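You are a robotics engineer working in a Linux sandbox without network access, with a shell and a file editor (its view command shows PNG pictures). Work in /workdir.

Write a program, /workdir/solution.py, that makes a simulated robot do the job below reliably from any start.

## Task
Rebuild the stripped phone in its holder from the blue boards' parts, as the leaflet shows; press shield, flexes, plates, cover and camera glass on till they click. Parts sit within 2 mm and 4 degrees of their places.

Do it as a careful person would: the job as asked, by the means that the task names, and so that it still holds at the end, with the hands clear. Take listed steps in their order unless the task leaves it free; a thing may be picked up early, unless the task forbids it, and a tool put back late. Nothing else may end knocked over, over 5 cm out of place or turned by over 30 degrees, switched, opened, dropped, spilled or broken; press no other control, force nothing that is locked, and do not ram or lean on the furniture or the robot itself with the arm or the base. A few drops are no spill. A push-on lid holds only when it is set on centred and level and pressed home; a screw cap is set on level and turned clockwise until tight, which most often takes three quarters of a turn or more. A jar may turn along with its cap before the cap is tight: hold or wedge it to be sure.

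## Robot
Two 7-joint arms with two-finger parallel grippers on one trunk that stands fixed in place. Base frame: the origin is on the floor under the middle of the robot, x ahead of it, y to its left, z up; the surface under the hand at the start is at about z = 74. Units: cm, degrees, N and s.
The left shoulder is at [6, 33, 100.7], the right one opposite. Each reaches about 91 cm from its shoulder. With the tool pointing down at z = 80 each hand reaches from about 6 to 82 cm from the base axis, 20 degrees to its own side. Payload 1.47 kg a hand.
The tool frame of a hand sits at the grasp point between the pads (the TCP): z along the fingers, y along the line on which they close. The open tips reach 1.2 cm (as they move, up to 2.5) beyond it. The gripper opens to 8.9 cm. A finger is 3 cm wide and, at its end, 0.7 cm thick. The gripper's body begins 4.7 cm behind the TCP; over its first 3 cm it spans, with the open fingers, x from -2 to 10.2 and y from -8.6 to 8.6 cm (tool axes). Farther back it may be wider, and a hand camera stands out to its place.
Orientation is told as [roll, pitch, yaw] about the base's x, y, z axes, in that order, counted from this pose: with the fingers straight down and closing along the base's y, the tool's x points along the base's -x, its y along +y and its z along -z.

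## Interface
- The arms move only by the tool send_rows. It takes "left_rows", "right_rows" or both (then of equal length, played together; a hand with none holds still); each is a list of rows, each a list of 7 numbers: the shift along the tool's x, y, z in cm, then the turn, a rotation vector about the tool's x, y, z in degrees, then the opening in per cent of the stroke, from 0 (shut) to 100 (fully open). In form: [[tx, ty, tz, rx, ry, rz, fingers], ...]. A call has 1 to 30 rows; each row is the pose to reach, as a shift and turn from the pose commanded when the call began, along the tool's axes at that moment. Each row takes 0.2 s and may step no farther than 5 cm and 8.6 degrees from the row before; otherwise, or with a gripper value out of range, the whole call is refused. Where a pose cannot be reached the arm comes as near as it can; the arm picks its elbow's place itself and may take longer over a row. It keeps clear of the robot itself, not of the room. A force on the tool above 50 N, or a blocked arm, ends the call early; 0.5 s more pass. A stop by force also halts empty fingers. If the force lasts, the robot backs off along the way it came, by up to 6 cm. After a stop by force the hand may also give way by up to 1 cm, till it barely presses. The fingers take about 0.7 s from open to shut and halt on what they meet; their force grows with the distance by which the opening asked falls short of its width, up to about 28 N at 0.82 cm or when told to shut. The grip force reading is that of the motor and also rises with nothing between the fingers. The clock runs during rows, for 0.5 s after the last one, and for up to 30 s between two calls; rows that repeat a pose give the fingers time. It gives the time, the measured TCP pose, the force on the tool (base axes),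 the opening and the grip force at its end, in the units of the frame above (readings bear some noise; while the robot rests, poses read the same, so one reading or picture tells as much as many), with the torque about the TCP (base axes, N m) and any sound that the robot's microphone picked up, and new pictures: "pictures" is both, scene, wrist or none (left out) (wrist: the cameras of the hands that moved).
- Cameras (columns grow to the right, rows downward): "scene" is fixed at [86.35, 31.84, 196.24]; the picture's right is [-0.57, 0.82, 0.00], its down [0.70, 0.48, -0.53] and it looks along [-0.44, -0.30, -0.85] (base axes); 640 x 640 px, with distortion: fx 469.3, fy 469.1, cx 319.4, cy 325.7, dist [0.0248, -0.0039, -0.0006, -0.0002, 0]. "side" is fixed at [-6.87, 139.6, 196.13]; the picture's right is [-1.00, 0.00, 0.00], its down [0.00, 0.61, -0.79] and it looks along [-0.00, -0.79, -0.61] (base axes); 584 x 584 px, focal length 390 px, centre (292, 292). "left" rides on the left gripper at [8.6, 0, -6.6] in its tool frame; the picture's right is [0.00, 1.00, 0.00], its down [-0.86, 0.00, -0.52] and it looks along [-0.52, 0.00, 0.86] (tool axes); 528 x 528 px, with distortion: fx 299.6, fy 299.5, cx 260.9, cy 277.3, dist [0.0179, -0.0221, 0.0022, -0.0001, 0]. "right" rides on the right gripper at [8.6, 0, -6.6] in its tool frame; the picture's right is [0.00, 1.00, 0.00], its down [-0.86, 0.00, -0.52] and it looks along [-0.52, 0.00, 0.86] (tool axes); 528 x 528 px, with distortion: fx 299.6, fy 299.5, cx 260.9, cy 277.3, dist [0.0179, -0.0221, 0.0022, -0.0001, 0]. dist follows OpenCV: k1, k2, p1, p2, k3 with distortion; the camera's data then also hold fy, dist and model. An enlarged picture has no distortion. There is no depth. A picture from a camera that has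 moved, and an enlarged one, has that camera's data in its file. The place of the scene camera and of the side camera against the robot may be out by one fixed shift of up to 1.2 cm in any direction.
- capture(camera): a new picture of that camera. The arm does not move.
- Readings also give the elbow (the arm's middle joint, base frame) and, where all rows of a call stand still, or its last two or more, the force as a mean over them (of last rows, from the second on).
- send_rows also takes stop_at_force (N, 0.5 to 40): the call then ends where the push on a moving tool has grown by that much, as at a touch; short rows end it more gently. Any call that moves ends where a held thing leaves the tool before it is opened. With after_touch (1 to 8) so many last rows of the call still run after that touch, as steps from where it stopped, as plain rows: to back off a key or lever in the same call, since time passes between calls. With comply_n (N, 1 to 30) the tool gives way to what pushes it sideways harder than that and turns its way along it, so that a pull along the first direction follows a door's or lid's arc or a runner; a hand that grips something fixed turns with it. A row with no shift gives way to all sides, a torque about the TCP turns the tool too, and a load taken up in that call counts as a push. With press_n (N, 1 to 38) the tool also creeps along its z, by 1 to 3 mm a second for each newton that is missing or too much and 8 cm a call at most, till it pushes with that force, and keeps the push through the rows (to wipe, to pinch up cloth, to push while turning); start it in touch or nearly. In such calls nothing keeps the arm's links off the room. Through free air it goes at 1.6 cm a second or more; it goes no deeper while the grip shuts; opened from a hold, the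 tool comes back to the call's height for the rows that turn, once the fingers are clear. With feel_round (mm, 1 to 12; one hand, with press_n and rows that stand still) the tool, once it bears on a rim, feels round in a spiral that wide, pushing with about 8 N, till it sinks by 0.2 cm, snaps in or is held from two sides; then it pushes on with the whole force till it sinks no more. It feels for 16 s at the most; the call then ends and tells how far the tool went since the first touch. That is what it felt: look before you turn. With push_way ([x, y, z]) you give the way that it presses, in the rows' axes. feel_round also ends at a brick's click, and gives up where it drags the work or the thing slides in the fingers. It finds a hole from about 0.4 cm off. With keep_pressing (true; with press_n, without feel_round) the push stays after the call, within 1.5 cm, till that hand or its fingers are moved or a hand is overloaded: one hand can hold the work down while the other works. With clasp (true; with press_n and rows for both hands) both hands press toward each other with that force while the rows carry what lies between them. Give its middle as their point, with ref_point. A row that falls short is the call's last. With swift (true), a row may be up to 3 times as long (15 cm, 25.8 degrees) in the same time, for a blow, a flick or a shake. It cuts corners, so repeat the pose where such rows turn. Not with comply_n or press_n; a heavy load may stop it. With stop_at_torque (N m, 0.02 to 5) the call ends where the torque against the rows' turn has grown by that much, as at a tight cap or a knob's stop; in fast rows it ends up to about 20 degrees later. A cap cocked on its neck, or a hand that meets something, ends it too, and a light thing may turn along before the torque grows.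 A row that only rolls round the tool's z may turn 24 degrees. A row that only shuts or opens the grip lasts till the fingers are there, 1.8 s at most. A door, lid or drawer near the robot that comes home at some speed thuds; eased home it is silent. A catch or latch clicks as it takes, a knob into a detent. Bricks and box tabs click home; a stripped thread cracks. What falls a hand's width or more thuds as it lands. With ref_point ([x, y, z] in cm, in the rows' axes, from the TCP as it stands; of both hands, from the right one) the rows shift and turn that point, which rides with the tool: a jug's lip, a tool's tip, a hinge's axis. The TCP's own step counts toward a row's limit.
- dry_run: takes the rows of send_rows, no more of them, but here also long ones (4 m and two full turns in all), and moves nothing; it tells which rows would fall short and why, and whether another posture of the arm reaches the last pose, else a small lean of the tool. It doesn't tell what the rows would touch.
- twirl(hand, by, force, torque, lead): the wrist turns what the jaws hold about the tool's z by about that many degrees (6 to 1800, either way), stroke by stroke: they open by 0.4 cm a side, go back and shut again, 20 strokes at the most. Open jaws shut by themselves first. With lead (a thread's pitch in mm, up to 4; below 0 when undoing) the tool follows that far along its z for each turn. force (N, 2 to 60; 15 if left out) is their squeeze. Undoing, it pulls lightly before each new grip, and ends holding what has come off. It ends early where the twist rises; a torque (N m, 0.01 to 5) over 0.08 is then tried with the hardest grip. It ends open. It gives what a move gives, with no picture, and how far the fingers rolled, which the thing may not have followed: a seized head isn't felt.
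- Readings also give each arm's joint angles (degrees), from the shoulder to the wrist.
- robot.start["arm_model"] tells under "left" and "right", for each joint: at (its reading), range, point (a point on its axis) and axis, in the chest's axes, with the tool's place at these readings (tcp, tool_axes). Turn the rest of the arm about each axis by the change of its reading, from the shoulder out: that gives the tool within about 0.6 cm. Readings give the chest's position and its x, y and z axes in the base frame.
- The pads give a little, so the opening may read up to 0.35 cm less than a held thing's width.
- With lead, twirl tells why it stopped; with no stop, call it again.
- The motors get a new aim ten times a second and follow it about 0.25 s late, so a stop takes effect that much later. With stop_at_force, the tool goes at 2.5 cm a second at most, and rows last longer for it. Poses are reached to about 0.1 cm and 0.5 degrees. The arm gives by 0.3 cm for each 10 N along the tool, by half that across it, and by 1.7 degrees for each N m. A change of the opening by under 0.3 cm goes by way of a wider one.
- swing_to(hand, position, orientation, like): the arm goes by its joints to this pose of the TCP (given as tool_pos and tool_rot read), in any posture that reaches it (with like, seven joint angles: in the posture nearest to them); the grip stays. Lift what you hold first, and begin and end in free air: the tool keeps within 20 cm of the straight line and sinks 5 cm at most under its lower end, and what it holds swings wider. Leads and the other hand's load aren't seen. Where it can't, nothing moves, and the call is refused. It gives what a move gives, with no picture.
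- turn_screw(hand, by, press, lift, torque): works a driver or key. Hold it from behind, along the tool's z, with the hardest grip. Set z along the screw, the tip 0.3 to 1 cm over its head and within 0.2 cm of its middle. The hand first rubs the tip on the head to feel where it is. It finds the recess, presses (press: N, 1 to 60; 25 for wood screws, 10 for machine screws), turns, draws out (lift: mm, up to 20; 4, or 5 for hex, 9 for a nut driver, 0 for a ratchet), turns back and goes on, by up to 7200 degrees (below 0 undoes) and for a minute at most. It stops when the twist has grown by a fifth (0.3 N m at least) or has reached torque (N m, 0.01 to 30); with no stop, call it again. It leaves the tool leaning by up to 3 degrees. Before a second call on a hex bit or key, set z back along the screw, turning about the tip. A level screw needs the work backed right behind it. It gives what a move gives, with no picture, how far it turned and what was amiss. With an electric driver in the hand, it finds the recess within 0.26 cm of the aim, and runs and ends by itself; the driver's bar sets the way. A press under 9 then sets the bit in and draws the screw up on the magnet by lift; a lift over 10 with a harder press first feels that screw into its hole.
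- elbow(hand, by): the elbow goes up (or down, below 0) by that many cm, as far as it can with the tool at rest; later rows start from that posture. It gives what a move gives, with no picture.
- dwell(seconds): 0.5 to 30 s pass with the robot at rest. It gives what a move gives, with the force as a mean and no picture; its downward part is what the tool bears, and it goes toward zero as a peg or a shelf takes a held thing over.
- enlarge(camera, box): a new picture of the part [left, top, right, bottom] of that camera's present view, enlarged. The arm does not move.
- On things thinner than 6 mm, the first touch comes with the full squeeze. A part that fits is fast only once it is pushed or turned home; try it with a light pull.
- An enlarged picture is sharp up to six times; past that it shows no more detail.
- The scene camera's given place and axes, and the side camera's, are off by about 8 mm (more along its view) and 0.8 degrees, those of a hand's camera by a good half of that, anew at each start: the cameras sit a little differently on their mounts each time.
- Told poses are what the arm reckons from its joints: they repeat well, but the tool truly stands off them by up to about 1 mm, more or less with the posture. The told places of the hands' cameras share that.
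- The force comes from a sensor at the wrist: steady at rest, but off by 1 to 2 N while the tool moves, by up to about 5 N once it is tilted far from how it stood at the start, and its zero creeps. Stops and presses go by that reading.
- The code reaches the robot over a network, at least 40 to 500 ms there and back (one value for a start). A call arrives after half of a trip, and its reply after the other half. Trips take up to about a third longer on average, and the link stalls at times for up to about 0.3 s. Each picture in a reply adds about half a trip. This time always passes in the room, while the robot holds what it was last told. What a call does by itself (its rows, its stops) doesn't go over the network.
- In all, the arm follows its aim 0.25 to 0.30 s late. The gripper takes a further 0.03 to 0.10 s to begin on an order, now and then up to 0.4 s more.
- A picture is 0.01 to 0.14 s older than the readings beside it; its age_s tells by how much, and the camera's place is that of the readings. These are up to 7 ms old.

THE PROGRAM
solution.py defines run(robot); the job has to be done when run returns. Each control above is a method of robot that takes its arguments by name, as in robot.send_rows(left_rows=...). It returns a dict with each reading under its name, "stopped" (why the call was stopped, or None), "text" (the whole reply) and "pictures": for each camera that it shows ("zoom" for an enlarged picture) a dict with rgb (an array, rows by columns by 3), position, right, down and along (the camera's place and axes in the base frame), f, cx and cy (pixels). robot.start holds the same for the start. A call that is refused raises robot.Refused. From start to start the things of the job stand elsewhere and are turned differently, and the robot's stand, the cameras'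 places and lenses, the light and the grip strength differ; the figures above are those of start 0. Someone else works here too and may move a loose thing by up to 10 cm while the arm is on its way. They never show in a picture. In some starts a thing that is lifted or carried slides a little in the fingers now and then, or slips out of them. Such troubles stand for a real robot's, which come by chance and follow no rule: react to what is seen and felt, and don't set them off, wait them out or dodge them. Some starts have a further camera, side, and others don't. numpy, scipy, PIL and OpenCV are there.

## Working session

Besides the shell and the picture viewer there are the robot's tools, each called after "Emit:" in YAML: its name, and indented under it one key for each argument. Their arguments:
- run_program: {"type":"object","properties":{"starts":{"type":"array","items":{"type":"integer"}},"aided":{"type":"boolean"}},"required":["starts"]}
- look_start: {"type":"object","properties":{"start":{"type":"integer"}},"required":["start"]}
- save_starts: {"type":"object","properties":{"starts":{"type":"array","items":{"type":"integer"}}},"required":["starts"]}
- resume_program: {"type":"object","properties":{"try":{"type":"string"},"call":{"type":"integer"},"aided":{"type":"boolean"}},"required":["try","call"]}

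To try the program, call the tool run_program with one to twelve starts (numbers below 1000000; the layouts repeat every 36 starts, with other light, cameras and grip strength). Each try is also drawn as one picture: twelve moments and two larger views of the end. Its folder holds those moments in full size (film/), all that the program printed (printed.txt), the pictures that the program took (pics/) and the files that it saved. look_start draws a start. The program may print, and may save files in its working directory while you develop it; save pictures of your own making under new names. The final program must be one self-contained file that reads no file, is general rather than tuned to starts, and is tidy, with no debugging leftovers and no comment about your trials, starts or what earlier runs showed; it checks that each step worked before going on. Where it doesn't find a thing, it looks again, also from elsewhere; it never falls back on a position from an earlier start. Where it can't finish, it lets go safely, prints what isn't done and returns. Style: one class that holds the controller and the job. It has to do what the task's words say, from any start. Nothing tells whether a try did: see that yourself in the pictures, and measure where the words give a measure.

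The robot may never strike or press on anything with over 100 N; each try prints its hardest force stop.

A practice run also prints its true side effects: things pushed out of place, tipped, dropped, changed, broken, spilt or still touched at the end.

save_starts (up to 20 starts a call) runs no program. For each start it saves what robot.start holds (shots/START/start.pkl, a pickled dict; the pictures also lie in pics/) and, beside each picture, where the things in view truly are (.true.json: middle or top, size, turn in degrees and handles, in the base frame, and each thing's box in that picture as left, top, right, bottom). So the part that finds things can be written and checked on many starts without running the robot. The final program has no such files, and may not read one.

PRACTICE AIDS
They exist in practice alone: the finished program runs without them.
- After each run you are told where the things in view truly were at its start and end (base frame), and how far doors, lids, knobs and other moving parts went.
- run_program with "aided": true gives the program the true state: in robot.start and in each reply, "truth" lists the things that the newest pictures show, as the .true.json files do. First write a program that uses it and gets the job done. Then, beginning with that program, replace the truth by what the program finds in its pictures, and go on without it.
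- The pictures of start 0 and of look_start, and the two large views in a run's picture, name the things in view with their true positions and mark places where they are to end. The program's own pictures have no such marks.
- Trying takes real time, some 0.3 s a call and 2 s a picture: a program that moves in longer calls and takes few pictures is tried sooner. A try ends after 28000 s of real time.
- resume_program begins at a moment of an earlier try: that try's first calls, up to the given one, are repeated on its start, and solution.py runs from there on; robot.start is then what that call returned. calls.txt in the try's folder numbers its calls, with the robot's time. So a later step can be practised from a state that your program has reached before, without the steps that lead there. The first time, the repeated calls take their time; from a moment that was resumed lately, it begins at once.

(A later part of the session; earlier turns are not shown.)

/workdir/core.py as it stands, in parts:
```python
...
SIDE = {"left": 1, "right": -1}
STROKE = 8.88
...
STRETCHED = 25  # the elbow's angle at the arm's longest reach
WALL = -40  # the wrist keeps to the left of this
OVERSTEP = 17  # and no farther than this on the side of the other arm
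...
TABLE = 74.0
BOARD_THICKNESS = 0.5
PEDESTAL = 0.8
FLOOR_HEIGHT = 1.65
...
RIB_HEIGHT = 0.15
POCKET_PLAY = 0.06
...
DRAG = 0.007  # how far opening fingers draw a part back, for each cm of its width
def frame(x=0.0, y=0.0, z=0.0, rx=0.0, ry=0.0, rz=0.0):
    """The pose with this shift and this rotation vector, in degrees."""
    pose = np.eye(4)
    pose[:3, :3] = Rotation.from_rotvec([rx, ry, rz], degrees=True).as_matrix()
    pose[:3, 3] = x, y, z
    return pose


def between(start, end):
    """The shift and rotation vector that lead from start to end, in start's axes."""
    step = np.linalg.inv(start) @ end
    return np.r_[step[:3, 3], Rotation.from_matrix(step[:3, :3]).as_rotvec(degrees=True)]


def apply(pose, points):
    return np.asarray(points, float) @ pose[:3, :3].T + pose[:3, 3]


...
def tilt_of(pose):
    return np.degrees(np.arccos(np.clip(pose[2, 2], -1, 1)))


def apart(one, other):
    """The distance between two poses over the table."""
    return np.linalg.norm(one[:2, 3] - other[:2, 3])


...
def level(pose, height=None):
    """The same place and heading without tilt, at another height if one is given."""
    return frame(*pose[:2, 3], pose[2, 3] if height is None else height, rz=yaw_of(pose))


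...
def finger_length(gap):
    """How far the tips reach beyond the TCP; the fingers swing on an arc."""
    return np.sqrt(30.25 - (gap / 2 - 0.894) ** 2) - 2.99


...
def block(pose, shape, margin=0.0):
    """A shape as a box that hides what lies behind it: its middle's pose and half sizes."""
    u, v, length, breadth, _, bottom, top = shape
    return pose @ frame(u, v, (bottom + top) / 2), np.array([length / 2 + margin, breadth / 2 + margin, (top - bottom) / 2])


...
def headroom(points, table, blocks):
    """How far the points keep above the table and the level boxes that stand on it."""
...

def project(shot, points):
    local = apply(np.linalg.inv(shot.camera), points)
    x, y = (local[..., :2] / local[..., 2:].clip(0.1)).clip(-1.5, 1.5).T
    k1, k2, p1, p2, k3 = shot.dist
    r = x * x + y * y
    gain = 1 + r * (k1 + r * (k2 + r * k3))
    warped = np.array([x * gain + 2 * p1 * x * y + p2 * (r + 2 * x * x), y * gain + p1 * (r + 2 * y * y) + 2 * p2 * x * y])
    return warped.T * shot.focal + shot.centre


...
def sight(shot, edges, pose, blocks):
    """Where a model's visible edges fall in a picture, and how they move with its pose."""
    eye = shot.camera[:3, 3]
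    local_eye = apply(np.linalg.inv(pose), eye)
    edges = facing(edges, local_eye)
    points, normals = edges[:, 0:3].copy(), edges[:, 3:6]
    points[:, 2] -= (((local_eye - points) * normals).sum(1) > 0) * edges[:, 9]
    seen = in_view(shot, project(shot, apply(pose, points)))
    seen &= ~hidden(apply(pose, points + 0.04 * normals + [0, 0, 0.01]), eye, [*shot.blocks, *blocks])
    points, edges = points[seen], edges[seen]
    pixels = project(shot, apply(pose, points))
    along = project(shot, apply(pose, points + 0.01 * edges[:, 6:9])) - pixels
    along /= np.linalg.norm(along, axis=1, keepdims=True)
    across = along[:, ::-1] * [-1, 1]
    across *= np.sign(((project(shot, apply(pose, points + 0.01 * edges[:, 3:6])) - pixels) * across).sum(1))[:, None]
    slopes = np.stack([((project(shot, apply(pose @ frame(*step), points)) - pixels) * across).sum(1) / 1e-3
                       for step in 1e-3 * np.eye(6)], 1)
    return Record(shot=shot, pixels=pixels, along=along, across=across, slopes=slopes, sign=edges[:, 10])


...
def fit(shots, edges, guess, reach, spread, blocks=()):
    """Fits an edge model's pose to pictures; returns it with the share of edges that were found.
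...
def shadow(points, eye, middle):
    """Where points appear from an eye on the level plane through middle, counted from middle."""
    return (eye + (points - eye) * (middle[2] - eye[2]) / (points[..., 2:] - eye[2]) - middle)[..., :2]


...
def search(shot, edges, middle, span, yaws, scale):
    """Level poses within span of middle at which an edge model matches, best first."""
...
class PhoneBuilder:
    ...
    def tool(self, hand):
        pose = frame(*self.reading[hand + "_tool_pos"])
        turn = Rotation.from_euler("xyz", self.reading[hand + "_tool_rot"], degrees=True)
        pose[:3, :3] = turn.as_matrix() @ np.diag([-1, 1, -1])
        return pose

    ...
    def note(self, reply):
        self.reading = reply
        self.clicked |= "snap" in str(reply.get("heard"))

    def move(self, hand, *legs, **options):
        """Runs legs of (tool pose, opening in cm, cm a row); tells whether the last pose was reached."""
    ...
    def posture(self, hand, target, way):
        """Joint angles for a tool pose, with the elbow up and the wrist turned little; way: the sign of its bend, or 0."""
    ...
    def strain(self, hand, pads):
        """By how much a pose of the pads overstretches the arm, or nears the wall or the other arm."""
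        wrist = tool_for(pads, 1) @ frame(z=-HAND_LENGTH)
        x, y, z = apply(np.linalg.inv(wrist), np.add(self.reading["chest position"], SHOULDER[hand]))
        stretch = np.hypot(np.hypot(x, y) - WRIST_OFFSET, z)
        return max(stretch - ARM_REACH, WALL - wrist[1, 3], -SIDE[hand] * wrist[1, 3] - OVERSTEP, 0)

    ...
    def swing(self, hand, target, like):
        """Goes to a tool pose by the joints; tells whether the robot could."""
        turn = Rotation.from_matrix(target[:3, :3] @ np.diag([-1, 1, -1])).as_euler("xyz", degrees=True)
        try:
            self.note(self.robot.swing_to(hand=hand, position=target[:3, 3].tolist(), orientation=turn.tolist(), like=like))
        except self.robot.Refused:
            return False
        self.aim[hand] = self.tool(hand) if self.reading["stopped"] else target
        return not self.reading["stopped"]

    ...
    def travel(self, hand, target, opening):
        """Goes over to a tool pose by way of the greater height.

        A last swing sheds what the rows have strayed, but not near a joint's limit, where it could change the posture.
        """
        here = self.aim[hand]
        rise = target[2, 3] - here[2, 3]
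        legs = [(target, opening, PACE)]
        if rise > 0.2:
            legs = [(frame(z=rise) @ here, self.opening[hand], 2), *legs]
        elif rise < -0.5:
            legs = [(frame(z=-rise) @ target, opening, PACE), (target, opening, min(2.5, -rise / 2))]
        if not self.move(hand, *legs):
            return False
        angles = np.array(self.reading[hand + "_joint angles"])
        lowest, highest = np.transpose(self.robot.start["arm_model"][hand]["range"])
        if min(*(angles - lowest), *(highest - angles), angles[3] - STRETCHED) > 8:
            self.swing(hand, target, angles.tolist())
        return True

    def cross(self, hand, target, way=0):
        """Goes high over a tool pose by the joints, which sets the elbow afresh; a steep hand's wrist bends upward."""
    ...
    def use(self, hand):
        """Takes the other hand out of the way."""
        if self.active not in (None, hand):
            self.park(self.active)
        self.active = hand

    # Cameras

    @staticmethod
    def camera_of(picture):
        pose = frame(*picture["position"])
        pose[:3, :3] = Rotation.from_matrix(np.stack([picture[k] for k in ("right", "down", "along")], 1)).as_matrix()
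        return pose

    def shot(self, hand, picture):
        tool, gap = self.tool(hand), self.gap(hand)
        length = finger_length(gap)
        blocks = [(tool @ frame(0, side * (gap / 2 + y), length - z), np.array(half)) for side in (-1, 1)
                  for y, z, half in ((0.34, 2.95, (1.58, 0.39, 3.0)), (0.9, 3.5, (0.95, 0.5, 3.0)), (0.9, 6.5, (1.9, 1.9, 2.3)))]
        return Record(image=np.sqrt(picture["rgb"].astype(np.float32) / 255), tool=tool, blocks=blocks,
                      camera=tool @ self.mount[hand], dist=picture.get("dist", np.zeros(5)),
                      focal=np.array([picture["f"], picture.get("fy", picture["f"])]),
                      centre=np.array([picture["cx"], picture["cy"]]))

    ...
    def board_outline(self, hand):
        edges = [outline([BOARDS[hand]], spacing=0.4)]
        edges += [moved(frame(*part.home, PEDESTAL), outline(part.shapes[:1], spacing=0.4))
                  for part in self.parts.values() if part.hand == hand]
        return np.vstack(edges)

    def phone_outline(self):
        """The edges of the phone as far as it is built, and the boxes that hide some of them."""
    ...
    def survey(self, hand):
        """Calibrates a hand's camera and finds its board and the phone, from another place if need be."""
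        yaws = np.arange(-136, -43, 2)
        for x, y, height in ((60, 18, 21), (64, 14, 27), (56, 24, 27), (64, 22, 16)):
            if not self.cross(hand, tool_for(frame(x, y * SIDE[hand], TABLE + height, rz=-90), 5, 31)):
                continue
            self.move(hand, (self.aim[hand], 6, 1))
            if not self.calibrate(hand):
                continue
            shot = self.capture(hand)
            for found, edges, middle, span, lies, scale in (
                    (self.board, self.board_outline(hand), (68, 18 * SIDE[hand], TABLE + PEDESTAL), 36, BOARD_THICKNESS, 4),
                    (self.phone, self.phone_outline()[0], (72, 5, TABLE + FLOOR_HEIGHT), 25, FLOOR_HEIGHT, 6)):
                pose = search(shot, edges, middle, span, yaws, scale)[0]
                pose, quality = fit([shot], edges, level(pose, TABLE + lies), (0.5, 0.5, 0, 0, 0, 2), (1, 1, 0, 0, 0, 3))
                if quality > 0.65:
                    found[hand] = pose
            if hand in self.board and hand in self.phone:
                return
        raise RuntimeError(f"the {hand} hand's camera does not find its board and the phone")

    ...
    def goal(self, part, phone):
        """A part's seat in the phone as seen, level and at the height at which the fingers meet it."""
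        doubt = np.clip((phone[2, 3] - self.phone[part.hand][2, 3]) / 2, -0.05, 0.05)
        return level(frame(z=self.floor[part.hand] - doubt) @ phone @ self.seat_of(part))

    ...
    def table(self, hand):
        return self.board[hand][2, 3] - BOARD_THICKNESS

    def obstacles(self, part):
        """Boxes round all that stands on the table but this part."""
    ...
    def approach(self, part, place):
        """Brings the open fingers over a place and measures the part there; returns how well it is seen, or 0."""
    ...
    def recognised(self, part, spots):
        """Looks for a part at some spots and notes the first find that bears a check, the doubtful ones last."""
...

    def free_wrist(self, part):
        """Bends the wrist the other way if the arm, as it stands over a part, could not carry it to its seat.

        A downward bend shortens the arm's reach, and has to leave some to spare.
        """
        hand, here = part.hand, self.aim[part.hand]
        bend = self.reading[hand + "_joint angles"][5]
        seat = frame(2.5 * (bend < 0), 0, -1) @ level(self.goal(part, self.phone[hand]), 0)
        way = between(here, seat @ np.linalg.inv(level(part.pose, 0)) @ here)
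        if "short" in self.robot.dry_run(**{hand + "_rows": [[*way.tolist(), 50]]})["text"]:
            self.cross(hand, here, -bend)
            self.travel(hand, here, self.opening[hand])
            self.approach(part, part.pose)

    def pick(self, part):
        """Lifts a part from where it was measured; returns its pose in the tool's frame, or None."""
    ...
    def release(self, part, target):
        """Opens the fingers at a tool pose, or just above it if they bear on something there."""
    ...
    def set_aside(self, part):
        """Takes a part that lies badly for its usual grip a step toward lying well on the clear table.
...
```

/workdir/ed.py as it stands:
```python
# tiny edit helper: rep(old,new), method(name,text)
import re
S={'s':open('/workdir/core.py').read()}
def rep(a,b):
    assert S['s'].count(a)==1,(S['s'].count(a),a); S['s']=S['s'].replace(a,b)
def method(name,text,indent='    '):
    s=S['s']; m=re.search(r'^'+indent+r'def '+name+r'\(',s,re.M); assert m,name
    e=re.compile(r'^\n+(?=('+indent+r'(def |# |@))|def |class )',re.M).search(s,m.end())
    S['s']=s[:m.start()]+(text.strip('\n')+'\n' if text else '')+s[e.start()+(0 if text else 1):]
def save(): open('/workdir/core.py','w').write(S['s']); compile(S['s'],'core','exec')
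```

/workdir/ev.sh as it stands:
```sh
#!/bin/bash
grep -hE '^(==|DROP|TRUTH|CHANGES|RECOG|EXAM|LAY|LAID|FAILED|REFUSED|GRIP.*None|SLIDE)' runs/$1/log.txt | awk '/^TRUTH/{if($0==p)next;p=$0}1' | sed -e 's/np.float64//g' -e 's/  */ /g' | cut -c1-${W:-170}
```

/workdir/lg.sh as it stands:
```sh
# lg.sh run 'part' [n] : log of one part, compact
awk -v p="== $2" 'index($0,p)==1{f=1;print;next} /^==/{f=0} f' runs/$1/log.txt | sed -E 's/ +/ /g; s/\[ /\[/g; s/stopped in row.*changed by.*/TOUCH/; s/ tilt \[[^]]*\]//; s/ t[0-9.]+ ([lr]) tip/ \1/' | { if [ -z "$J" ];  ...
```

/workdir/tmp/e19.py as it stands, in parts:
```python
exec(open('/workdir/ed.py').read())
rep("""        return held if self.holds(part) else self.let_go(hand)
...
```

```bash
cd /workdir; J=1 W=230 ./lg.sh 043_start180 'main camera' | head -50; ./ev.sh 043_start151 | sed -n '/headphone/,/speaker box/p'; ./ev.sh 043_start155 | sed -n '/== coin/,/== headph/p'; cat m4.py; cat m5.py
```

```text
== main camera: state 172 t=282.3
#173 l [76.387 2.702 84.997] yaw -90.1 gap 0.0 22.5N F [0.1, 0.6, 0.0] E [21 10 112] J [66 60 -52 85 49 16 4] 
#174 l [48.484 7.866 97.959] yaw -89.9 gap 0.0 22.6N F [-0.2, 0.5, -0.2] E [4 32 130] J [14 -14 20 134 -22 35 51] 
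#175 l [48.504 7.786 98.029] yaw -89.9 gap 0.0 22.5N F [0.1, 0.5, -0.1] E [4 32 130] J [14 -14 20 133 -22 36 51] 
#177 l [53.489 11.619 84.249] yaw -83.2 gap 0.0 22.3N F [-0.1, 0.3, -0.2] E [18 23 126] J [33 22 17 129 87 -40 -46] 
#178 l [53.519 11.549 76.918] yaw -83.1 gap 2.01 0.0N F [-0.2, 0.6, 0.0] E [22 21 123] J [33 33 15 132 70 -44 -26] 
#179 l [53.509 11.565 76.948] yaw -83.2 gap 2.01 0.2N F [0.1, 0.5, -0.3] E [22 21 123] J [33 33 15 132 70 -44 -26] 
 fit f034_main_camera q=1.00 d=[0.027 0.031 0. 0. 0. -0.037] at [54.027 11.619 75.325] -83.30
#181 DRY {'stopped': None, 'text': 'every row is in reach'}
#182 l [53.584 11.549 76.657] yaw -83.1 gap 2.01 0.0N F [0.1, 0.5, -0.3] E [22 21 122] J [33 33 15 131 70 -44 -26] 
#183 l [53.579 11.566 75.708] yaw -83.1 gap 2.01 0.1N F [0.2, 0.5, 0.1] E [23 20 122] J [33 35 15 131 68 -45 -24] 
#184 l [53.566 11.555 75.721] yaw -83.2 gap 1.29 7.2N F [0.1, 0.3, 0.1] E [23 20 122] J [33 35 15 131 68 -45 -24] 
#185 l [53.576 11.565 77.461] yaw -83.2 gap 1.29 7.8N F [0.3, 0.4, -0.6] E [22 21 123] J [33 32 15 132 71 -44 -27] 
GRIP main camera [0.01 -0.465 0.396]
#186 l [75.94 4.168 77.231] yaw -90.1 gap 1.29 7.7N F [-0.2, 0.1, -0.3] E [31 17 102] J [26 80 31 28 109 -46 -119] 
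 fit f035_main_camera q=1.00 d=[0.013 0.031 0. -0. 0. 1.517] at [75.956 4.155 77.195] -88.60
 fit f036_main_camera q=0.94 d=[0.072 -0.037 0.015 -0.021 -0.006 -0.028] at [74.438 -1.644 75.721] -90.12
TARGET [75.954 4.116 76.323]
#189 l [75.985 4.084 76.35 ] yaw -91.5 gap 1.29 7.9N F [-0.1, 0.5, -0.4] E [32 18 103] J [25 76 29 37 107 -43 -114] 
#190 l [75.945 4.07 77.669] yaw -91.6 gap 3.23 0.1N F [0.0, 0.2, -0.4] E [32 18 104] J [24 75 30 36 108 -44 -116] 
 fit f037_main_camera q=0.96 d=[0.068 0.007 0.051 -0.02 0.008 0.022] at [74.482 -1.639 75.757] -90.07
 fit f038_main_camera q=1.00 d=[0.002 0.026 -0.003 0. 0. -0.238] at [76.466 4.106 75.706] -90.31
RESULT main camera [0.002 0.026 -0.238]
#193 l [76.072 4.202 77.466] yaw -91.3 gap 0.0 22.7N F [-0.2, 0.4, -0.3] E [31 17 101] J [26 81 35 25 108 -47 -123] left hand out of reach, approached as far as the arm can: row 1 (row 1: the arm is stretched; short by 0.4 cm and 
#194 l [75.922 4.322 81.716] yaw -91.3 gap 0.0 22.6N F [0.1, 0.7, -0.9] E [32 18 104] J [23 77 46 28 99 -52 -124] left hand out of reach, approached as far as the arm can: row 2 (row 2: the arm is stretched; short by 0.9 cm and 0.
#195 l [75.742 4.439 84.059] yaw -91.2 gap 0.0 22.5N F [0.0, 0.6, -0.3] E [32 19 105] J [20 75 55 32 90 -56 -122] left hand out of reach, approached as far as the arm can: row 2 (row 2: the arm is stretched; short by 0.9 cm and 0.
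#196 l [76.423 4.046 84.166] yaw -90.4 gap 0.0 22.8N F [0.0, 0.5, -0.5] E [29 27 118] J [11 45 17 84 -75 25 82] 
#197 l [76.513 4.097 77.586] yaw -90.3 gap 0.0 23.3N F [0.0, 0.7, -0.2] E [31 26 115] J [14 51 12 81 -83 22 91] 
#198 l [76.463 4.086 77.436] yaw -90.4 gap 0.0 22.6N F [-0.1, 0.5, -0.3] E [31 26 115] J [14 52 11 81 -83 22 91] 
#199 l [76.463 4.127 76.486] yaw -90.3 gap 0.0 21.9N F [0.0, 0.6, 0.5] E [31 25 114] J [15 53 11 81 -84 21 92] TOUCH
HEIGHT main camera 0.034
#200 l [76.463 4.147 77.746] yaw -90.3 gap 0.0 22.7N F [-0.2, 0.4, -0.4] E [31 25 115] J [14 51 11 82 -82 22 91] 
== headphone jack: state 223 t=326.7
GRIP headphone jack None
CHANGES c063 [([58.1, -25.8], 0.72), ([71.7, 3.0], 0.68), ([74.2, 22.6], 0.53), ([71.2, 1.8], 0.38), ([69.7, 1.8], 0.35), ([69.6, 14.5], 0.31)]
RECOGNISE r064_headphone_jack [71.7 3. ] [([71.4, 2.6, 75.9], -88, 0, 0.86), ([71.5, 2.6, 75.9], -90, 3, 0.89), ([71.5, 2.6, 75.9], -88, 1, 0.88)]
EXAMINED headphone jack (0.86, [71.45, 2.62, 75.63], -88, 0) (0.86, [71.45, 2.63, 76.11], -90, 180) cpu 9
GRIP headphone jack None
CHANGES c080 [([58.2, -25.9], 0.72), ([71.7, 3.0], 0.69), ([69.9, 15.5], 0.39), ([72.3, 7.8], 0.38), ([68.3, 15.5], 0.38), ([71.3, 12.4], 0.35)]
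RECOGNISE r081_headphone_jack [71.7 3. ] [([71.4, 2.6, 75.9], -90, 0, 0.96), ([71.4, 2.6, 75.9], -90, 0, 0.96), ([71.4, 2.6, 75.9], -90, 2, 0.95)]
EXAMINED headphone jack (0.96, [71.42, 2.64, 75.65], -90, 0) (0.91, [71.41, 2.65, 76.13], 89, 180) cpu 8
== speaker box: state 331 t=487.2
== coin motor: state 197 t=293.7
CHANGES c040 [([58.9, -24.7], 0.72), ([56.4, -28.9], 0.67), ([67.8, 11.4], 0.26)]
RECOGNISE r041_coin_motor [ 58.9 -24.7] [([59.1, -25.1, 74.7], 12, 167, 0.73), ([59.1, -25.1, 74.7], -169, 167, 0.73), ([59.1, -25.1, 74.7], 11, 167, 0.72)]
EXAMINED coin motor (0.73, [59.05, -25.16, 74.85], -67, 167) cpu 4
LAY coin motor overturned ((1.0), (1.0)) heading 23 tilt 13 grip [ -0.4 -0. 0. -15.7 15.7 -89. ] to 35 0
GRIP coin motor None
LAID False
CHANGES c047 [([59.0, -24.6], 0.73), ([56.5, -28.8], 0.68)]
RECOGNISE r048_coin_motor [ 59. -24.6] [([59.1, -25.1, 74.6], 76, 167, 0.78), ([59.1, -25.1, 74.6], -104, 167, 0.78), ([59.1, -25.1, 74.6], 93, 165, 0.76)]
EXAMINED coin motor (0.78, [59.07, -25.13, 74.81], -78, 167) cpu 3
LAY coin motor overturned ((1.0), (1.0)) heading 12 tilt 13 grip [ 0. 0. 0. -15.7 15.7 -89. ] to 35 0
LAID True
CHANGES c055 [([56.4, -28.8], 0.67), ([48.9, -7.7], 0.57), ([69.6, 14.4], 0.25)]
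RECOGNISE r056_coin_motor [48.9 -7.7] [([48.7, -7.0, 74.1], 58, 164, 0.78), ([48.7, -7.0, 74.1], -122, 164, 0.78), ([48.7, -7.0, 74.2], 60, 163, 0.76)]
EXAMINED coin motor (0.78, [48.7, -7.04, 74.33], -117, 164) cpu 4
LAY coin motor overturned ((1.0), (1.0)) heading -27 tilt 16 grip [ 0. -0.4 0. 0. 0. 0. ] to 0 0
GRIP coin motor None
LAID False
CHANGES c058 [([56.5, -28.9], 0.67), ([49.1, -7.6], 0.59), ([69.7, 3.8], 0.3), ([81.0, 10.1], 0.26)]
RECOGNISE r059_coin_motor [49.1 -7.6] [([48.7, -7.0, 74.3], 127, 180, 0.74), ([48.7, -7.0, 74.3], -53, 180, 0.74), ([48.7, -7.0, 74.2], 61, 167, 0.78)]
EXAMINED coin motor (0.74, [48.71, -7.02, 74.48], -83, 180) cpu 4
LAY coin motor overturned ((1.0), (1.0)) heading 7 tilt 0 grip [ 0. -0. 0. 21. 0. -0.] to 0 80
LAID True
CHANGES c062 [([50.0, -7.2], 0.76), ([56.5, -28.9], 0.67)]
RECOGNISE r063_coin_motor [50. -7.2] [([49.7, -7.0, 74.3], 29, 0, 0.75), ([49.7, -7.0, 74.3], -151, 0, 0.75), ([49.7, -7.0, 74.3], 32, 0, 0.75)]
EXAMINED coin motor (0.75, [49.71, -7.04, 74.07], -86, 0) cpu 3
== headphone jack: state 363 t=559.8
class Drop(Dev):
    armed = None
    def carry(s, part, held, place, height):
        if s.armed is None: return super().carry(part, held, place, height)
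        f, roll = s.armed; s.armed = None; hand = part.hand
        here = s.aim[hand]; end = frame(z=height) @ place @ np.linalg.inv(held); end[2, 3] = max(here[2, 3], end[2, 3]); way = between(here, end)
        n = int(np.ceil(np.linalg.norm(way[:3]) / PACE)); k = int(f * n); at = lambda j: here @ frame(*(way * min(j, n) / n))
        if roll:
            s.move(hand, (at(k), s.opening[hand], PACE)); t = s.tip(hand); there = frame(z=2.5 + 0.3 * part.size) @ t @ frame(rx=roll) @ np.linalg.inv(t) @ s.aim[hand]
            s.travel(hand, there, s.opening[hand]); s.move(hand, (s.aim[hand], part.width + .5, 1), (s.aim[hand], part.width + .5, 1))
        else: s.move(hand, *[(at(j), s.opening[hand] if j <= k else part.width + .25, 1.3) for j in range(1, k + 5)])
        part.pose = level(s.tool(hand) @ held, part.pose[2, 3]); print('DROP', part.name, round(f, 2), roll, s.tip(hand)[:3, 3])
        return None
    def look(s, hand, point, size):
        return super().look(hand, point, size)
    def capture(s, hand):
        r = s.robot.capture(camera=hand); s.seen = r.get('truth') or []; return s.shot(hand, r['pictures'][hand])
    def truth(s, part):
        key = {'battery': 'slim battery', 'dock plate': 'dock cover', 'board plate': 'board cover'}.get(part.name, part.name)
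        for t in getattr(s, 'seen', []):
            if key in t['name']: print('TRUTH', t.get('centre'), t.get('yaw'), t.get('tilt')); s.tilts.setdefault(part.name, t.get('tilt'))
    def place(s, part, held):
        if part.name in s.todo: s.armed = s.todo.pop(part.name)
        return super().place(part, held)
def run(robot):
    b = Drop(robot); b.tilts = {}; rng = np.random.default_rng(int(abs(robot.start['left_tool_pos'][0]) * 100) + SEED); names = list(b.parts); late = rng.random() < LATE
    b.todo = {n: (rng.uniform(.1, 1.02), 0) for n in (names[10:] if late else names[:10])}
    for n in b.todo:
        if b.parts[n].size < 3 and rng.random() < SPILL: b.todo[n] = (rng.uniform(.1, .75), -round(rng.uniform(40, 70)))
    plan = dict(b.todo); b.prepare(); out = []; fails = 0
    for part in b.parts.values():
        if part.seat[0] not in b.fitted: continue
        if not late and part.name not in plan or late and fails > 1: break
        n0 = b.robot.n
        try: b.fit_part(part); res = 'ok'
        except (RuntimeError, robot.Refused) as e:
            fails += 1; res = 'FAIL ' + str(e)[-22:]; print('FAILED', part.name, e); b.let_go(part.hand); b.overview(part.hand); b.truth(part); part.pose = frame(0, 0, 0)
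        if part.name in plan or res != 'ok': out.append(f"{part.name[:9]} {b.tilts.get(part.name)} {res} {b.robot.n - n0}")
    print('>>', ' | '.join(out))
    raise SystemError('end of harness')
SEED = 1; LATE = 0; SPILL = .7
class Drop(Dev):
    armed = None
    def carry(s, part, held, place, height):
        if s.armed is None: return super().carry(part, held, place, height)
        f, roll = s.armed; s.armed = None; hand = part.hand
        here = s.aim[hand]; end = frame(z=height) @ place @ np.linalg.inv(held); end[2, 3] = max(here[2, 3], end[2, 3]); way = between(here, end)
        n = int(np.ceil(np.linalg.norm(way[:3]) / PACE)); k = int(f * n); at = lambda j: here @ frame(*(way * min(j, n) / n))
        if roll:
            s.move(hand, (at(k), s.opening[hand], PACE)); t = s.tip(hand); there = frame(z=2.5 + 0.3 * part.size) @ t @ frame(rx=roll) @ np.linalg.inv(t) @ s.aim[hand]
            s.travel(hand, there, s.opening[hand]); s.move(hand, (s.aim[hand], part.width + .5, 1), (s.aim[hand], part.width + .5, 1))
        else: s.move(hand, *[(at(j), s.opening[hand] if j <= k else part.width + .25, 1.3) for j in range(1, k + 5)])
        part.pose = level(s.tool(hand) @ held, part.pose[2, 3]); print('DROP', part.name, round(f, 2), roll, s.tip(hand)[:3, 3])
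        return None
    def look(s, hand, point, size):
        return super().look(hand, point, size)
    def capture(s, hand):
        r = s.robot.capture(camera=hand); s.seen = r.get('truth') or []; return s.shot(hand, r['pictures'][hand])
    def truth(s, part):
        key = {'battery': 'slim battery', 'dock plate': 'dock cover', 'board plate': 'board cover'}.get(part.name, part.name)
        for t in getattr(s, 'seen', []):
            if key in t['name']: print('TRUTH', t.get('centre'), t.get('yaw'), t.get('tilt')); s.tilts.setdefault(part.name, t.get('tilt'))
    def place(s, part, held):
        if part.name in s.todo: s.armed = s.todo.pop(part.name); return super().place(part, held)
        held = s.carry(part, held, part.pedestal, 1.5)
        if held is None: return False
        s.release(part, part.pedestal @ frame(z=0.05) @ np.linalg.inv(held)); return True
    def settle(s, part): return True
    def flip(s, part):
        hand = part.hand; s.overviews[hand][1:] = [s.overview(hand)]; s.approach(part, part.pose)
        spot = level(s.phone[hand] @ frame(-SIDE[hand] * max(4 - part.size / 2, 0), FORECOURT), s.table(hand))
        loose = lying(part); _, _, a, b, _, lo, hi = part.shapes[0]
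        turn = 90 if a > b else 0
        if turn: loose.grip, loose.width = frame(rz=-90 * SIDE[hand]) @ frame(z=part.grip[2, 3]), b
        s.lay_down(loose, spot @ frame(rz=turn * SIDE[hand])); s.confirm(part, loose.pose) if not turn else None
        if not turn: loose.pose = part.pose
        loose.grip = frame(rz=-turn * SIDE[hand]) @ frame(0, 0.5 - max(a, b) / 2, min(part.grip[2, 3], -0.05), rx=STEEP)
        s.lay_down(loose, spot @ frame(rx=-104) @ frame(rz=turn * SIDE[hand])); print('DROP flipped', part.name)
        part.pose = level(spot)
    def overview(s, hand):
        if s.keep: s.keep = False; return s.overviews[hand][-1]
        return super().overview(hand)
def run(robot):
    b = Drop(robot); b.tilts = {}; b.keep = False; rng = np.random.default_rng(int(abs(robot.start['left_tool_pos'][0]) * 100) + SEED); b.todo = {}
    b.prepare(); out = []
    for name in [rng.choice(FLAT), rng.choice(CHUNKY)]:
        part = b.parts[name]; n0 = b.robot.n; TAG[0] = name.replace(' ', '_')
        try:
            if name in FLAT: b.flip(part); b.keep = True; part.pose = frame(rx=180) @ part.pose; part.pose[:3, 3] = b.phone[part.hand][:3, 3] - [26, 0, 1.6]
            else: b.todo[name] = (rng.uniform(.45, .7), -round(rng.uniform(45, 70)))
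            b.fit_part(part); res = 'ok'
        except (RuntimeError, robot.Refused) as e:
            res = 'FAIL ' + str(e)[-22:]; print('FAILED', part.name, e); b.let_go(part.hand); b.overview(part.hand); b.truth(part); out.append(f'{name} {res}'); break
        out.append(f"{name} {b.tilts.get(part.name)} {res} {b.robot.n - n0}")
    print('>>', ' | '.join(out))
    raise SystemError('end of harness')
FLAT = ['main board', 'dock board', 'chip shield', 'battery flex', 'charging coil', 'dock plate', 'board plate', 'camera glass']
CHUNKY = ['front camera', 'ear speaker', 'wide camera', 'main camera', 'coin motor', 'headphone jack', 'speaker box']
SEED = 1
```

```bash
cd /workdir; awk 'length>120{print FILENAME":"NR": "length}' core.py | wc -l; awk 'length>120{print NR": "$0}' core.py; python3 -m pyflakes core.py 2>&1 | head; for r in runs/0[3-4]*_start*; do grep -h -B0 -E '^(==|CHANGES)' $r/log.txt 2>/dev/null | awk -v r=$r '/^==/{p=$2" "$3; s=0} /^CHANGES/{if(!s)print r,p; s=1}'; done | grep -vE '/0(38|39|40|41)_' | awk '{print $2,$3}' | sort | uniq -c | sort -rn; ls runs | sed 's/_.*//' | uniq -c | tail -16
```

```text
33
250:     points = [(side * (width / 2 + out), along, abs(along) + rise) for side in (-1, 1) for along in np.linspace(-2, 2, 21)
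327:     """The edges that an eye sees: with 0 faces all, with 1 from above their face, with 2 also from before their wall."""
337:     return pose @ frame(u, v, (bottom + top) / 2), np.array([length / 2 + margin, breadth / 2 + margin, (top - bottom) / 2])
367:     warped = np.array([x * gain + 2 * p1 * x * y + p2 * (r + 2 * x * x), y * gain + p1 * (r + 2 * y * y) + 2 * p2 * x * y])
559:             along = (shadow(seen[:, :3] + 0.01 * seen[:, 6:9], eye, middle) - shadow(seen[:, :3], eye, middle)) @ [1, 1j]
579:         if len(guesses) < 12 and all(np.linalg.norm(between(pose, other) / np.repeat([0.4, 20], 3)) > 1 for other in guesses):
587:             for guess, spread, favour in ((pose @ turn, loose, 1), (flat, (0.3, 0.3, 0.3, *10 * abs(flat[2, :3])), 1.2)):
611:         self.mount = {hand: np.linalg.inv(self.tool(hand)) @ self.camera_of(robot.start["pictures"][hand]) for hand in SIDE}
662:         """Joint angles for a tool pose, with the elbow up and the wrist turned little; way: the sign of its bend, or 0."""
691:         return min((frame(*level(pose, height)[:3, 3], rz=yaw) for yaw in yaws), key=lambda pads: self.strain(hand, pads))
697:             self.note(self.robot.swing_to(hand=hand, position=target[:3, 3].tolist(), orientation=turn.tolist(), like=like))
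761:             self.move(hand, *[(here, self.opening[hand], 1)] * 7, press_n=force, push_way=(-here[2, :3]).tolist(), comply_n=2)
798:                   for y, z, half in ((0.34, 2.95, (1.58, 0.39, 3.0)), (0.9, 3.5, (0.95, 0.5, 3.0)), (0.9, 6.5, (1.9, 1.9, 2.3)))]
813:         left, top = (int(np.clip(c + lens["f"] * t / z - side / 2, 0, width - side)) for c, t in ((lens["cx"], x), (lens["cy"], y)))
843:         pockets = [(*part.seat[1:3], part.shapes[0][2] + POCKET_PLAY, part.shapes[0][3] + POCKET_PLAY, 0.1, 0, RIB_HEIGHT)
851:         boxes += [block(pose, self.parts[name].shapes[0], 0.04) for name, pose in self.fitted.items() if name != "phone"]
882:                     (self.board, self.board_outline(hand), (68, 18 * SIDE[hand], TABLE + PEDESTAL), 36, BOARD_THICKNESS, 4),
885:                 pose, quality = fit([shot], edges, level(pose, TABLE + lies), (0.5, 0.5, 0, 0, 0, 2), (1, 1, 0, 0, 0, 3))
925:         return np.linalg.norm((part.pose - self.goal(part, self.phone[part.hand]))[:3, 3]) < 1.1 and tilt_of(part.pose) < 30
944:         return headroom((pose @ part.middle)[None, :3, 3], self.table(part.hand), self.obstacles(part)) < -0.25 - 0.02 * part.size
997:         """Looks at a spot from three sides; returns (quality, pose) of the part upright and overturned, likelier first."""
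1003:         others = [other.pose @ other.middle for other in self.parts.values() if other is not part and other.size < 1.6 * part.size]
1028:         """Finds a part that has gone astray by what has changed on the table: lately, since the start, or on the other side."""
1030:         explained = [place for other in self.parts.values() if other.name in self.fitted for place in (other.pedestal, other.pose)]
1034:             return spot.strength - 0.4 * (apart(place, part.pedestal) < 1) + 0.2 * (apart(place, last) < 2 + part.size / 2)
1039:             spots = [spot for spot in spots if earlier or all(apart(frame(*spot.place), place) > 2 for place in explained)]
1052:         for turn, width, side in ((0, length, breadth), (90, breadth, length), (-90, breadth, length), (180, length, breadth)):
1053:             grips += [(frame(rz=turn) @ frame(0, share * (side - 2 * radius), depth, rx=roll), width, 0.3 * abs(share) + abs(roll) / 400)
1059:             failures = sum(np.exp(-np.linalg.norm(between(grip, tried) / [1, 1, 1, 30, 30, 30])) for tried in part.tried)
1132:         """Carries a part to a height over a place; returns its pose in the tool's frame, or None if it is lost on the way."""
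1154:         self.release(part, self.goal(part, phone) @ frame(0, DRAG * part.width + part.drift, drop) @ np.linalg.inv(held))
1235:             way = part.pose[:3, :3] @ way * (1 + (0.15 if wedge else 0.08 if part.pocket else 0.02) / np.linalg.norm(way))
1284:                 known = self.set_aside(part) if attempt or np.linalg.norm(between(part.pedestal, part.pose) / [1, 1, 1, 8, 8, 30]) > 0.7 else None
python3.13: No module named pyflakes
      2 main board:
      2 front camera:
      1 speaker box:
      1 main camera:
      1 long flex:
      1 headphone jack:
      1 dock board:
      1 coin motor:
      1 battery flex:
     12 028
      8 029
     12 030
     10 031
      8 032
     12 033
      1 034
      1 035
      1 036
     12 037
      8 038
      1 039
      2 040
      8 041
     12 042
     12 043
```

```bash
cd /workdir; cat > tmp/e20.py <<'E'
exec(open('/workdir/ed.py').read())
rep("""    points = [(side * (width / 2 + out), along, abs(along) + rise) for side in (-1, 1) for along in np.linspace(-2, 2, 21)
              for out, rise in ((0.1, 0), (0.55, 0), (1.0, 0), (1.7, 0.75))]
""","""    points = [(side * (width / 2 + out), along, abs(along) + rise) for side in (-1, 1)
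              for along in np.linspace(-2, 2, 21) for out, rise in ((0.1, 0), (0.55, 0), (1.0, 0), (1.7, 0.75))]
""")
rep('''"""The edges that an eye sees: with 0 faces all, with 1 from above their face, with 2 also from before their wall."""''',
    '''"""The edges that an eye sees: with 0 faces always, with 1 from above it, with 2 also from before their wall."""''')
rep("""    return pose @ frame(u, v, (bottom + top) / 2), np.array([length / 2 + margin, breadth / 2 + margin, (top - bottom) / 2])
""","""    half = np.array([length / 2 + margin, breadth / 2 + margin, (top - bottom) / 2])
    return pose @ frame(u, v, (bottom + top) / 2), half
""")
rep("""    warped = np.array([x * gain + 2 * p1 * x * y + p2 * (r + 2 * x * x), y * gain + p1 * (r + 2 * y * y) + 2 * p2 * x * y])
""","""    warped = np.array([x * gain + 2 * p1 * x * y + p2 * (r + 2 * x * x),
                       y * gain + 2 * p2 * x * y + p1 * (r + 2 * y * y)])
""")
rep("""            along = (shadow(seen[:, :3] + 0.01 * seen[:, 6:9], eye, middle) - shadow(seen[:, :3], eye, middle)) @ [1, 1j]
""","""            start, end = (shadow(seen[:, :3] + step * seen[:, 6:9], eye, middle) for step in (0, 0.01))
            along = (end - start) @ [1, 1j]
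""".replace("step * seen","run * seen").replace("for step in","for run in"))
rep('''def apply(pose, points):''','''def unlike(one, other, shift, turn):
    """How far two poses differ, in multiples of a shift and a turn."""
    return np.linalg.norm(between(one, other) / np.r_[shift * np.ones(3), turn * np.ones(3)])


def apply(pose, points):''')
rep("all(np.linalg.norm(between(pose, other) / np.repeat([0.4, 20], 3)) > 1 for other in guesses)","all(unlike(pose, other, 0.4, 20) > 1 for other in guesses)")
rep("""            for guess, spread, favour in ((pose @ turn, loose, 1), (flat, (0.3, 0.3, 0.3, *10 * abs(flat[2, :3])), 1.2)):
""","""            upright_axis = (0.3, 0.3, 0.3, *10 * abs(flat[2, :3]))
            for guess, spread, favour in ((pose @ turn, loose, 1), (flat, upright_axis, 1.2)):
""")
rep("""        self.mount = {hand: np.linalg.inv(self.tool(hand)) @ self.camera_of(robot.start["pictures"][hand]) for hand in SIDE}
""","""        self.mount = {hand: np.linalg.inv(self.aim[hand]) @ camera_of(robot.start["pictures"][hand]) for hand in SIDE}
""")
rep('''    @staticmethod
    def camera_of(picture):
        pose = frame(*picture["position"])
        pose[:3, :3] = Rotation.from_matrix(np.stack([picture[k] for k in ("right", "down", "along")], 1)).as_matrix()
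        return pose

''','')
rep('''def project(shot, points):''','''def camera_of(picture):
    pose = frame(*picture["position"])
    pose[:3, :3] = Rotation.from_matrix(np.stack([picture[k] for k in ("right", "down", "along")], 1)).as_matrix()
    return pose


def project(shot, points):''')
rep('''"""Joint angles for a tool pose, with the elbow up and the wrist turned little; way: the sign of its bend, or 0."""''',
    '''"""Joint angles for a tool pose, with the elbow up and the wrist turned little; way: its bend's sign, or 0."""''')
rep("""        return min((frame(*level(pose, height)[:3, 3], rz=yaw) for yaw in yaws), key=lambda pads: self.strain(hand, pads))
""","""        choices = [frame(*level(pose, height)[:3, 3], rz=yaw) for yaw in yaws]
        return min(choices, key=lambda pads: self.strain(hand, pads))
""")
rep("""            self.note(self.robot.swing_to(hand=hand, position=target[:3, 3].tolist(), orientation=turn.tolist(), like=like))
        except self.robot.Refused:
            return False
""","""            reply = self.robot.swing_to(hand=hand, position=target[:3, 3].tolist(), orientation=turn.tolist(), like=like)
        except self.robot.Refused:
            return False
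        self.note(reply)
""".replace("position=target[:3, 3].tolist()","position=place").replace("orientation=turn.tolist()","orientation=turn"))
rep("""        turn = Rotation.from_matrix(target[:3, :3] @ np.diag([-1, 1, -1])).as_euler("xyz", degrees=True)
""","""        place = target[:3, 3].tolist()
        turn = Rotation.from_matrix(target[:3, :3] @ np.diag([-1, 1, -1])).as_euler("xyz", degrees=True).tolist()
""")
rep("""            here = self.aim[hand]
            self.move(hand, *[(here, self.opening[hand], 1)] * 7, press_n=force, push_way=(-here[2, :3]).tolist(), comply_n=2)
""","""            still, down = (self.aim[hand], self.opening[hand], 1), -self.aim[hand][2, :3]
            self.move(hand, *[still] * 7, press_n=force, push_way=down.tolist(), comply_n=2)
""")
rep("""        length = finger_length(gap)
        blocks = [(tool @ frame(0, side * (gap / 2 + y), length - z), np.array(half)) for side in (-1, 1)
                  for y, z, half in ((0.34, 2.95, (1.58, 0.39, 3.0)), (0.9, 3.5, (0.95, 0.5, 3.0)), (0.9, 6.5, (1.9, 1.9, 2.3)))]
""","""        blocks = [(tool @ frame(0, side * (gap / 2 + out), finger_length(gap) - back), np.array(half))
                  for side in (-1, 1) for out, back, half in FINGER]
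""")
rep("""WALL = -40""","""# A finger as boxes: how far out from its pad and back from its tip each lies, and its half sizes.
FINGER = [(0.34, 2.95, (1.58, 0.39, 3.0)), (0.9, 3.5, (0.95, 0.5, 3.0)), (0.9, 6.5, (1.9, 1.9, 2.3))]
WALL = -40""")
rep("""        left, top = (int(np.clip(c + lens["f"] * t / z - side / 2, 0, width - side)) for c, t in ((lens["cx"], x), (lens["cy"], y)))
""","""        middle = lens["cx"] + lens["f"] * x / z, lens["cy"] + lens["f"] * y / z
        left, top = (int(np.clip(pixel - side / 2, 0, width - side)) for pixel in middle)
""")
rep("""        pockets = [(*part.seat[1:3], part.shapes[0][2] + POCKET_PLAY, part.shapes[0][3] + POCKET_PLAY, 0.1, 0, RIB_HEIGHT)
""","""        pockets = [(*part.seat[1:3], *np.add(part.shapes[0][2:4], POCKET_PLAY), 0.1, 0, RIB_HEIGHT)
""")
rep("""        boxes += [block(pose, self.parts[name].shapes[0], 0.04) for name, pose in self.fitted.items() if name != "phone"]
""","""        boxes += [block(self.fitted[name], part.shapes[0], 0.04)
                  for name, part in self.parts.items() if name in self.fitted]
""")
rep("""            for found, edges, middle, span, lies, scale in (
                    (self.board, self.board_outline(hand), (68, 18 * SIDE[hand], TABLE + PEDESTAL), 36, BOARD_THICKNESS, 4),
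                    (self.phone, self.phone_outline()[0], (72, 5, TABLE + FLOOR_HEIGHT), 25, FLOOR_HEIGHT, 6)):
                pose = search(shot, edges, middle, span, yaws, scale)[0]
                pose, quality = fit([shot], edges, level(pose, TABLE + lies), (0.5, 0.5, 0, 0, 0, 2), (1, 1, 0, 0, 0, 3))
""","""            for found, edges, middle, span, seen, lies, scale in (
                    (self.board, self.board_outline(hand), (68, 18 * SIDE[hand]), 36, PEDESTAL, BOARD_THICKNESS, 4),
                    (self.phone, self.phone_outline()[0], (72, 5), 25, FLOOR_HEIGHT, FLOOR_HEIGHT, 6)):
                guess = level(search(shot, edges, (*middle, TABLE + seen), span, yaws, scale)[0], TABLE + lies)
                pose, quality = fit([shot], edges, guess, (0.5, 0.5, 0, 0, 0, 2), (1, 1, 0, 0, 0, 3))
""")
rep("""        return np.linalg.norm((part.pose - self.goal(part, self.phone[part.hand]))[:3, 3]) < 1.1 and tilt_of(part.pose) < 30
""","""        seat = self.goal(part, self.phone[part.hand])
        return np.linalg.norm((part.pose - seat)[:3, 3]) < 1.1 and tilt_of(part.pose) < 30
""")
rep("""        return headroom((pose @ part.middle)[None, :3, 3], self.table(part.hand), self.obstacles(part)) < -0.25 - 0.02 * part.size
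""","""        middle = (pose @ part.middle)[None, :3, 3]
        return headroom(middle, self.table(part.hand), self.obstacles(part)) < -0.25 - 0.02 * part.size
""")
rep('''"""Looks at a spot from three sides; returns (quality, pose) of the part upright and overturned, likelier first."""''',
    '''"""Looks at a spot from three sides; returns an upright and an overturned (quality, pose), likelier first."""''')
rep("""        others = [other.pose @ other.middle for other in self.parts.values() if other is not part and other.size < 1.6 * part.size]
""","""        others = [other.pose @ other.middle for other in self.parts.values()
                  if other is not part and other.size < 1.6 * part.size]
""")
rep('''"""Finds a part that has gone astray by what has changed on the table: lately, since the start, or on the other side."""''',
    '''"""Finds a stray part by what has changed on the table: lately, since the start, or on the other side."""''')
rep("""        explained = [place for other in self.parts.values() if other.name in self.fitted for place in (other.pedestal, other.pose)]

        def promise(spot):
            place = frame(*spot.place)
            return spot.strength - 0.4 * (apart(place, part.pedestal) < 1) + 0.2 * (apart(place, last) < 2 + part.size / 2)
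""","""        done = [other for other in self.parts.values() if other.name in self.fitted]

        def promise(spot):
            from_pedestal, from_last = (apart(frame(*spot.place), place) for place in (part.pedestal, last))
            return spot.strength - 0.4 * (from_pedestal < 1) + 0.2 * (from_last < 2 + part.size / 2)

        def explained(spot):
            return any(apart(frame(*spot.place), place) < 2 for other in done for place in (other.pedestal, other.pose))
""")
rep("""            spots = [spot for spot in spots if earlier or all(apart(frame(*spot.place), place) > 2 for place in explained)]
            if self.recognised(part, spots[:4]):
""","""            if self.recognised(part, [spot for spot in spots if earlier or not explained(spot)][:4]):
""")
rep("""        for turn, width, side in ((0, length, breadth), (90, breadth, length), (-90, breadth, length), (180, length, breadth)):
            grips += [(frame(rz=turn) @ frame(0, share * (side - 2 * radius), depth, rx=roll), width, 0.3 * abs(share) + abs(roll) / 400)
                      for share in (0, -0.2, 0.2, -0.4, 0.4) for roll in (0, 20, -20, -40) if width + 0.7 < STROKE]
""","""        for turn in (0, 90, -90, 180):
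            width, side = (breadth, length) if turn % 180 else (length, breadth)
            grips += [(frame(rz=turn) @ frame(0, share * (side - 2 * radius), depth, rx=roll), width,
                       0.3 * abs(share) + abs(roll) / 400)
                      for share in (0, -0.2, 0.2, -0.4, 0.4) for roll in (0, 20, -20, -40) if width + 0.7 < STROKE]
""")
rep("sum(np.exp(-np.linalg.norm(between(grip, tried) / [1, 1, 1, 30, 30, 30])) for tried in part.tried)","sum(np.exp(-unlike(grip, tried, 1, 30)) for tried in part.tried)")
rep('''"""Carries a part to a height over a place; returns its pose in the tool's frame, or None if it is lost on the way."""''',
    '''"""Carries a part to a height over a place; returns its pose in the tool's frame, or None if it is lost."""''')
rep("""        self.release(part, self.goal(part, phone) @ frame(0, DRAG * part.width + part.drift, drop) @ np.linalg.inv(held))
""","""        over_seat = self.goal(part, phone) @ frame(0, DRAG * part.width + part.drift, drop)
        self.release(part, over_seat @ np.linalg.inv(held))
""")
rep("""            way = part.pose[:3, :3] @ way * (1 + (0.15 if wedge else 0.08 if part.pocket else 0.02) / np.linalg.norm(way))
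""","""            beyond = 0.15 if wedge else 0.08 if part.pocket else 0.02
            way = part.pose[:3, :3] @ way * (1 + beyond / np.linalg.norm(way))
""")
rep("""                known = self.set_aside(part) if attempt or np.linalg.norm(between(part.pedestal, part.pose) / [1, 1, 1, 8, 8, 30]) > 0.7 else None
                if known is not None:
                    continue
""","""                astray = attempt or unlike(part.pedestal, part.pose, 1, np.array([8, 8, 30])) > 0.7
                known = self.set_aside(part) if astray else None
                if known is not None:
                    continue
""")
method('free_wrist','''
    def free_wrist(self, part):
        """Bends the wrist the other way if the arm, as it stands over a part, could not carry it to its seat.

        A downward bend shortens the arm's reach, and has to leave some to spare.
        """
        hand, here = part.hand, self.aim[part.hand]
        bend = self.reading[hand + "_joint angles"][5]
        seat = level(self.goal(part, self.phone[hand]), -1) @ np.linalg.inv(level(part.pose, 0)) @ here
        short = "short" in self.robot.dry_run(**{hand + "_rows": [[*between(here, seat).tolist(), 50]]})["text"]
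        if short or bend < 0 and self.posture(hand, seat, bend)[3] < STRETCHED + 20:
            self.cross(hand, here, -bend)
            self.travel(hand, here, self.opening[hand])
            self.approach(part, part.pose)
''')
save()
E
python3 tmp/e20.py; awk 'length>120{print NR": "$0}' core.py; ls shots | head -50 | tr '\n' ' '; grep -n "camera_of" *.py tmp/*.py | grep -v core_v | grep -v solution
```

```text
0 1 10 11 12 13 14 15 16 17 18 19 2 20 21 22 23 24 25 26 27 28 29 3 30 31 32 33 34 35 4 5 6 7 8 9 core.py:369:def camera_of(picture):
core.py:628:        self.mount = {hand: np.linalg.inv(self.aim[hand]) @ camera_of(robot.start["pictures"][hand]) for hand in SIDE}
off.py:10:    return Record(image=np.sqrt(p['rgb'].astype('f4')/255),blocks=[],camera=PhoneBuilder.camera_of(p)@frame(*fix),dist=p.get('dist',np.zeros(5)),focal=np.array([p['f'],p.get('fy',p['f'])]),centre=np.array([p['cx'],p['cy']]))
tmp/e20.py:32:rep("""        self.mount = {hand: np.linalg.inv(self.tool(hand)) @ self.camera_of(robot.start["pictures"][hand]) for hand in SIDE}
tmp/e20.py:33:""","""        self.mount = {hand: np.linalg.inv(self.aim[hand]) @ camera_of(robot.start["pictures"][hand]) for hand in SIDE}
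tmp/e20.py:36:    def camera_of(picture):
tmp/e20.py:42:rep('''def project(shot, points):''','''def camera_of(picture):
```

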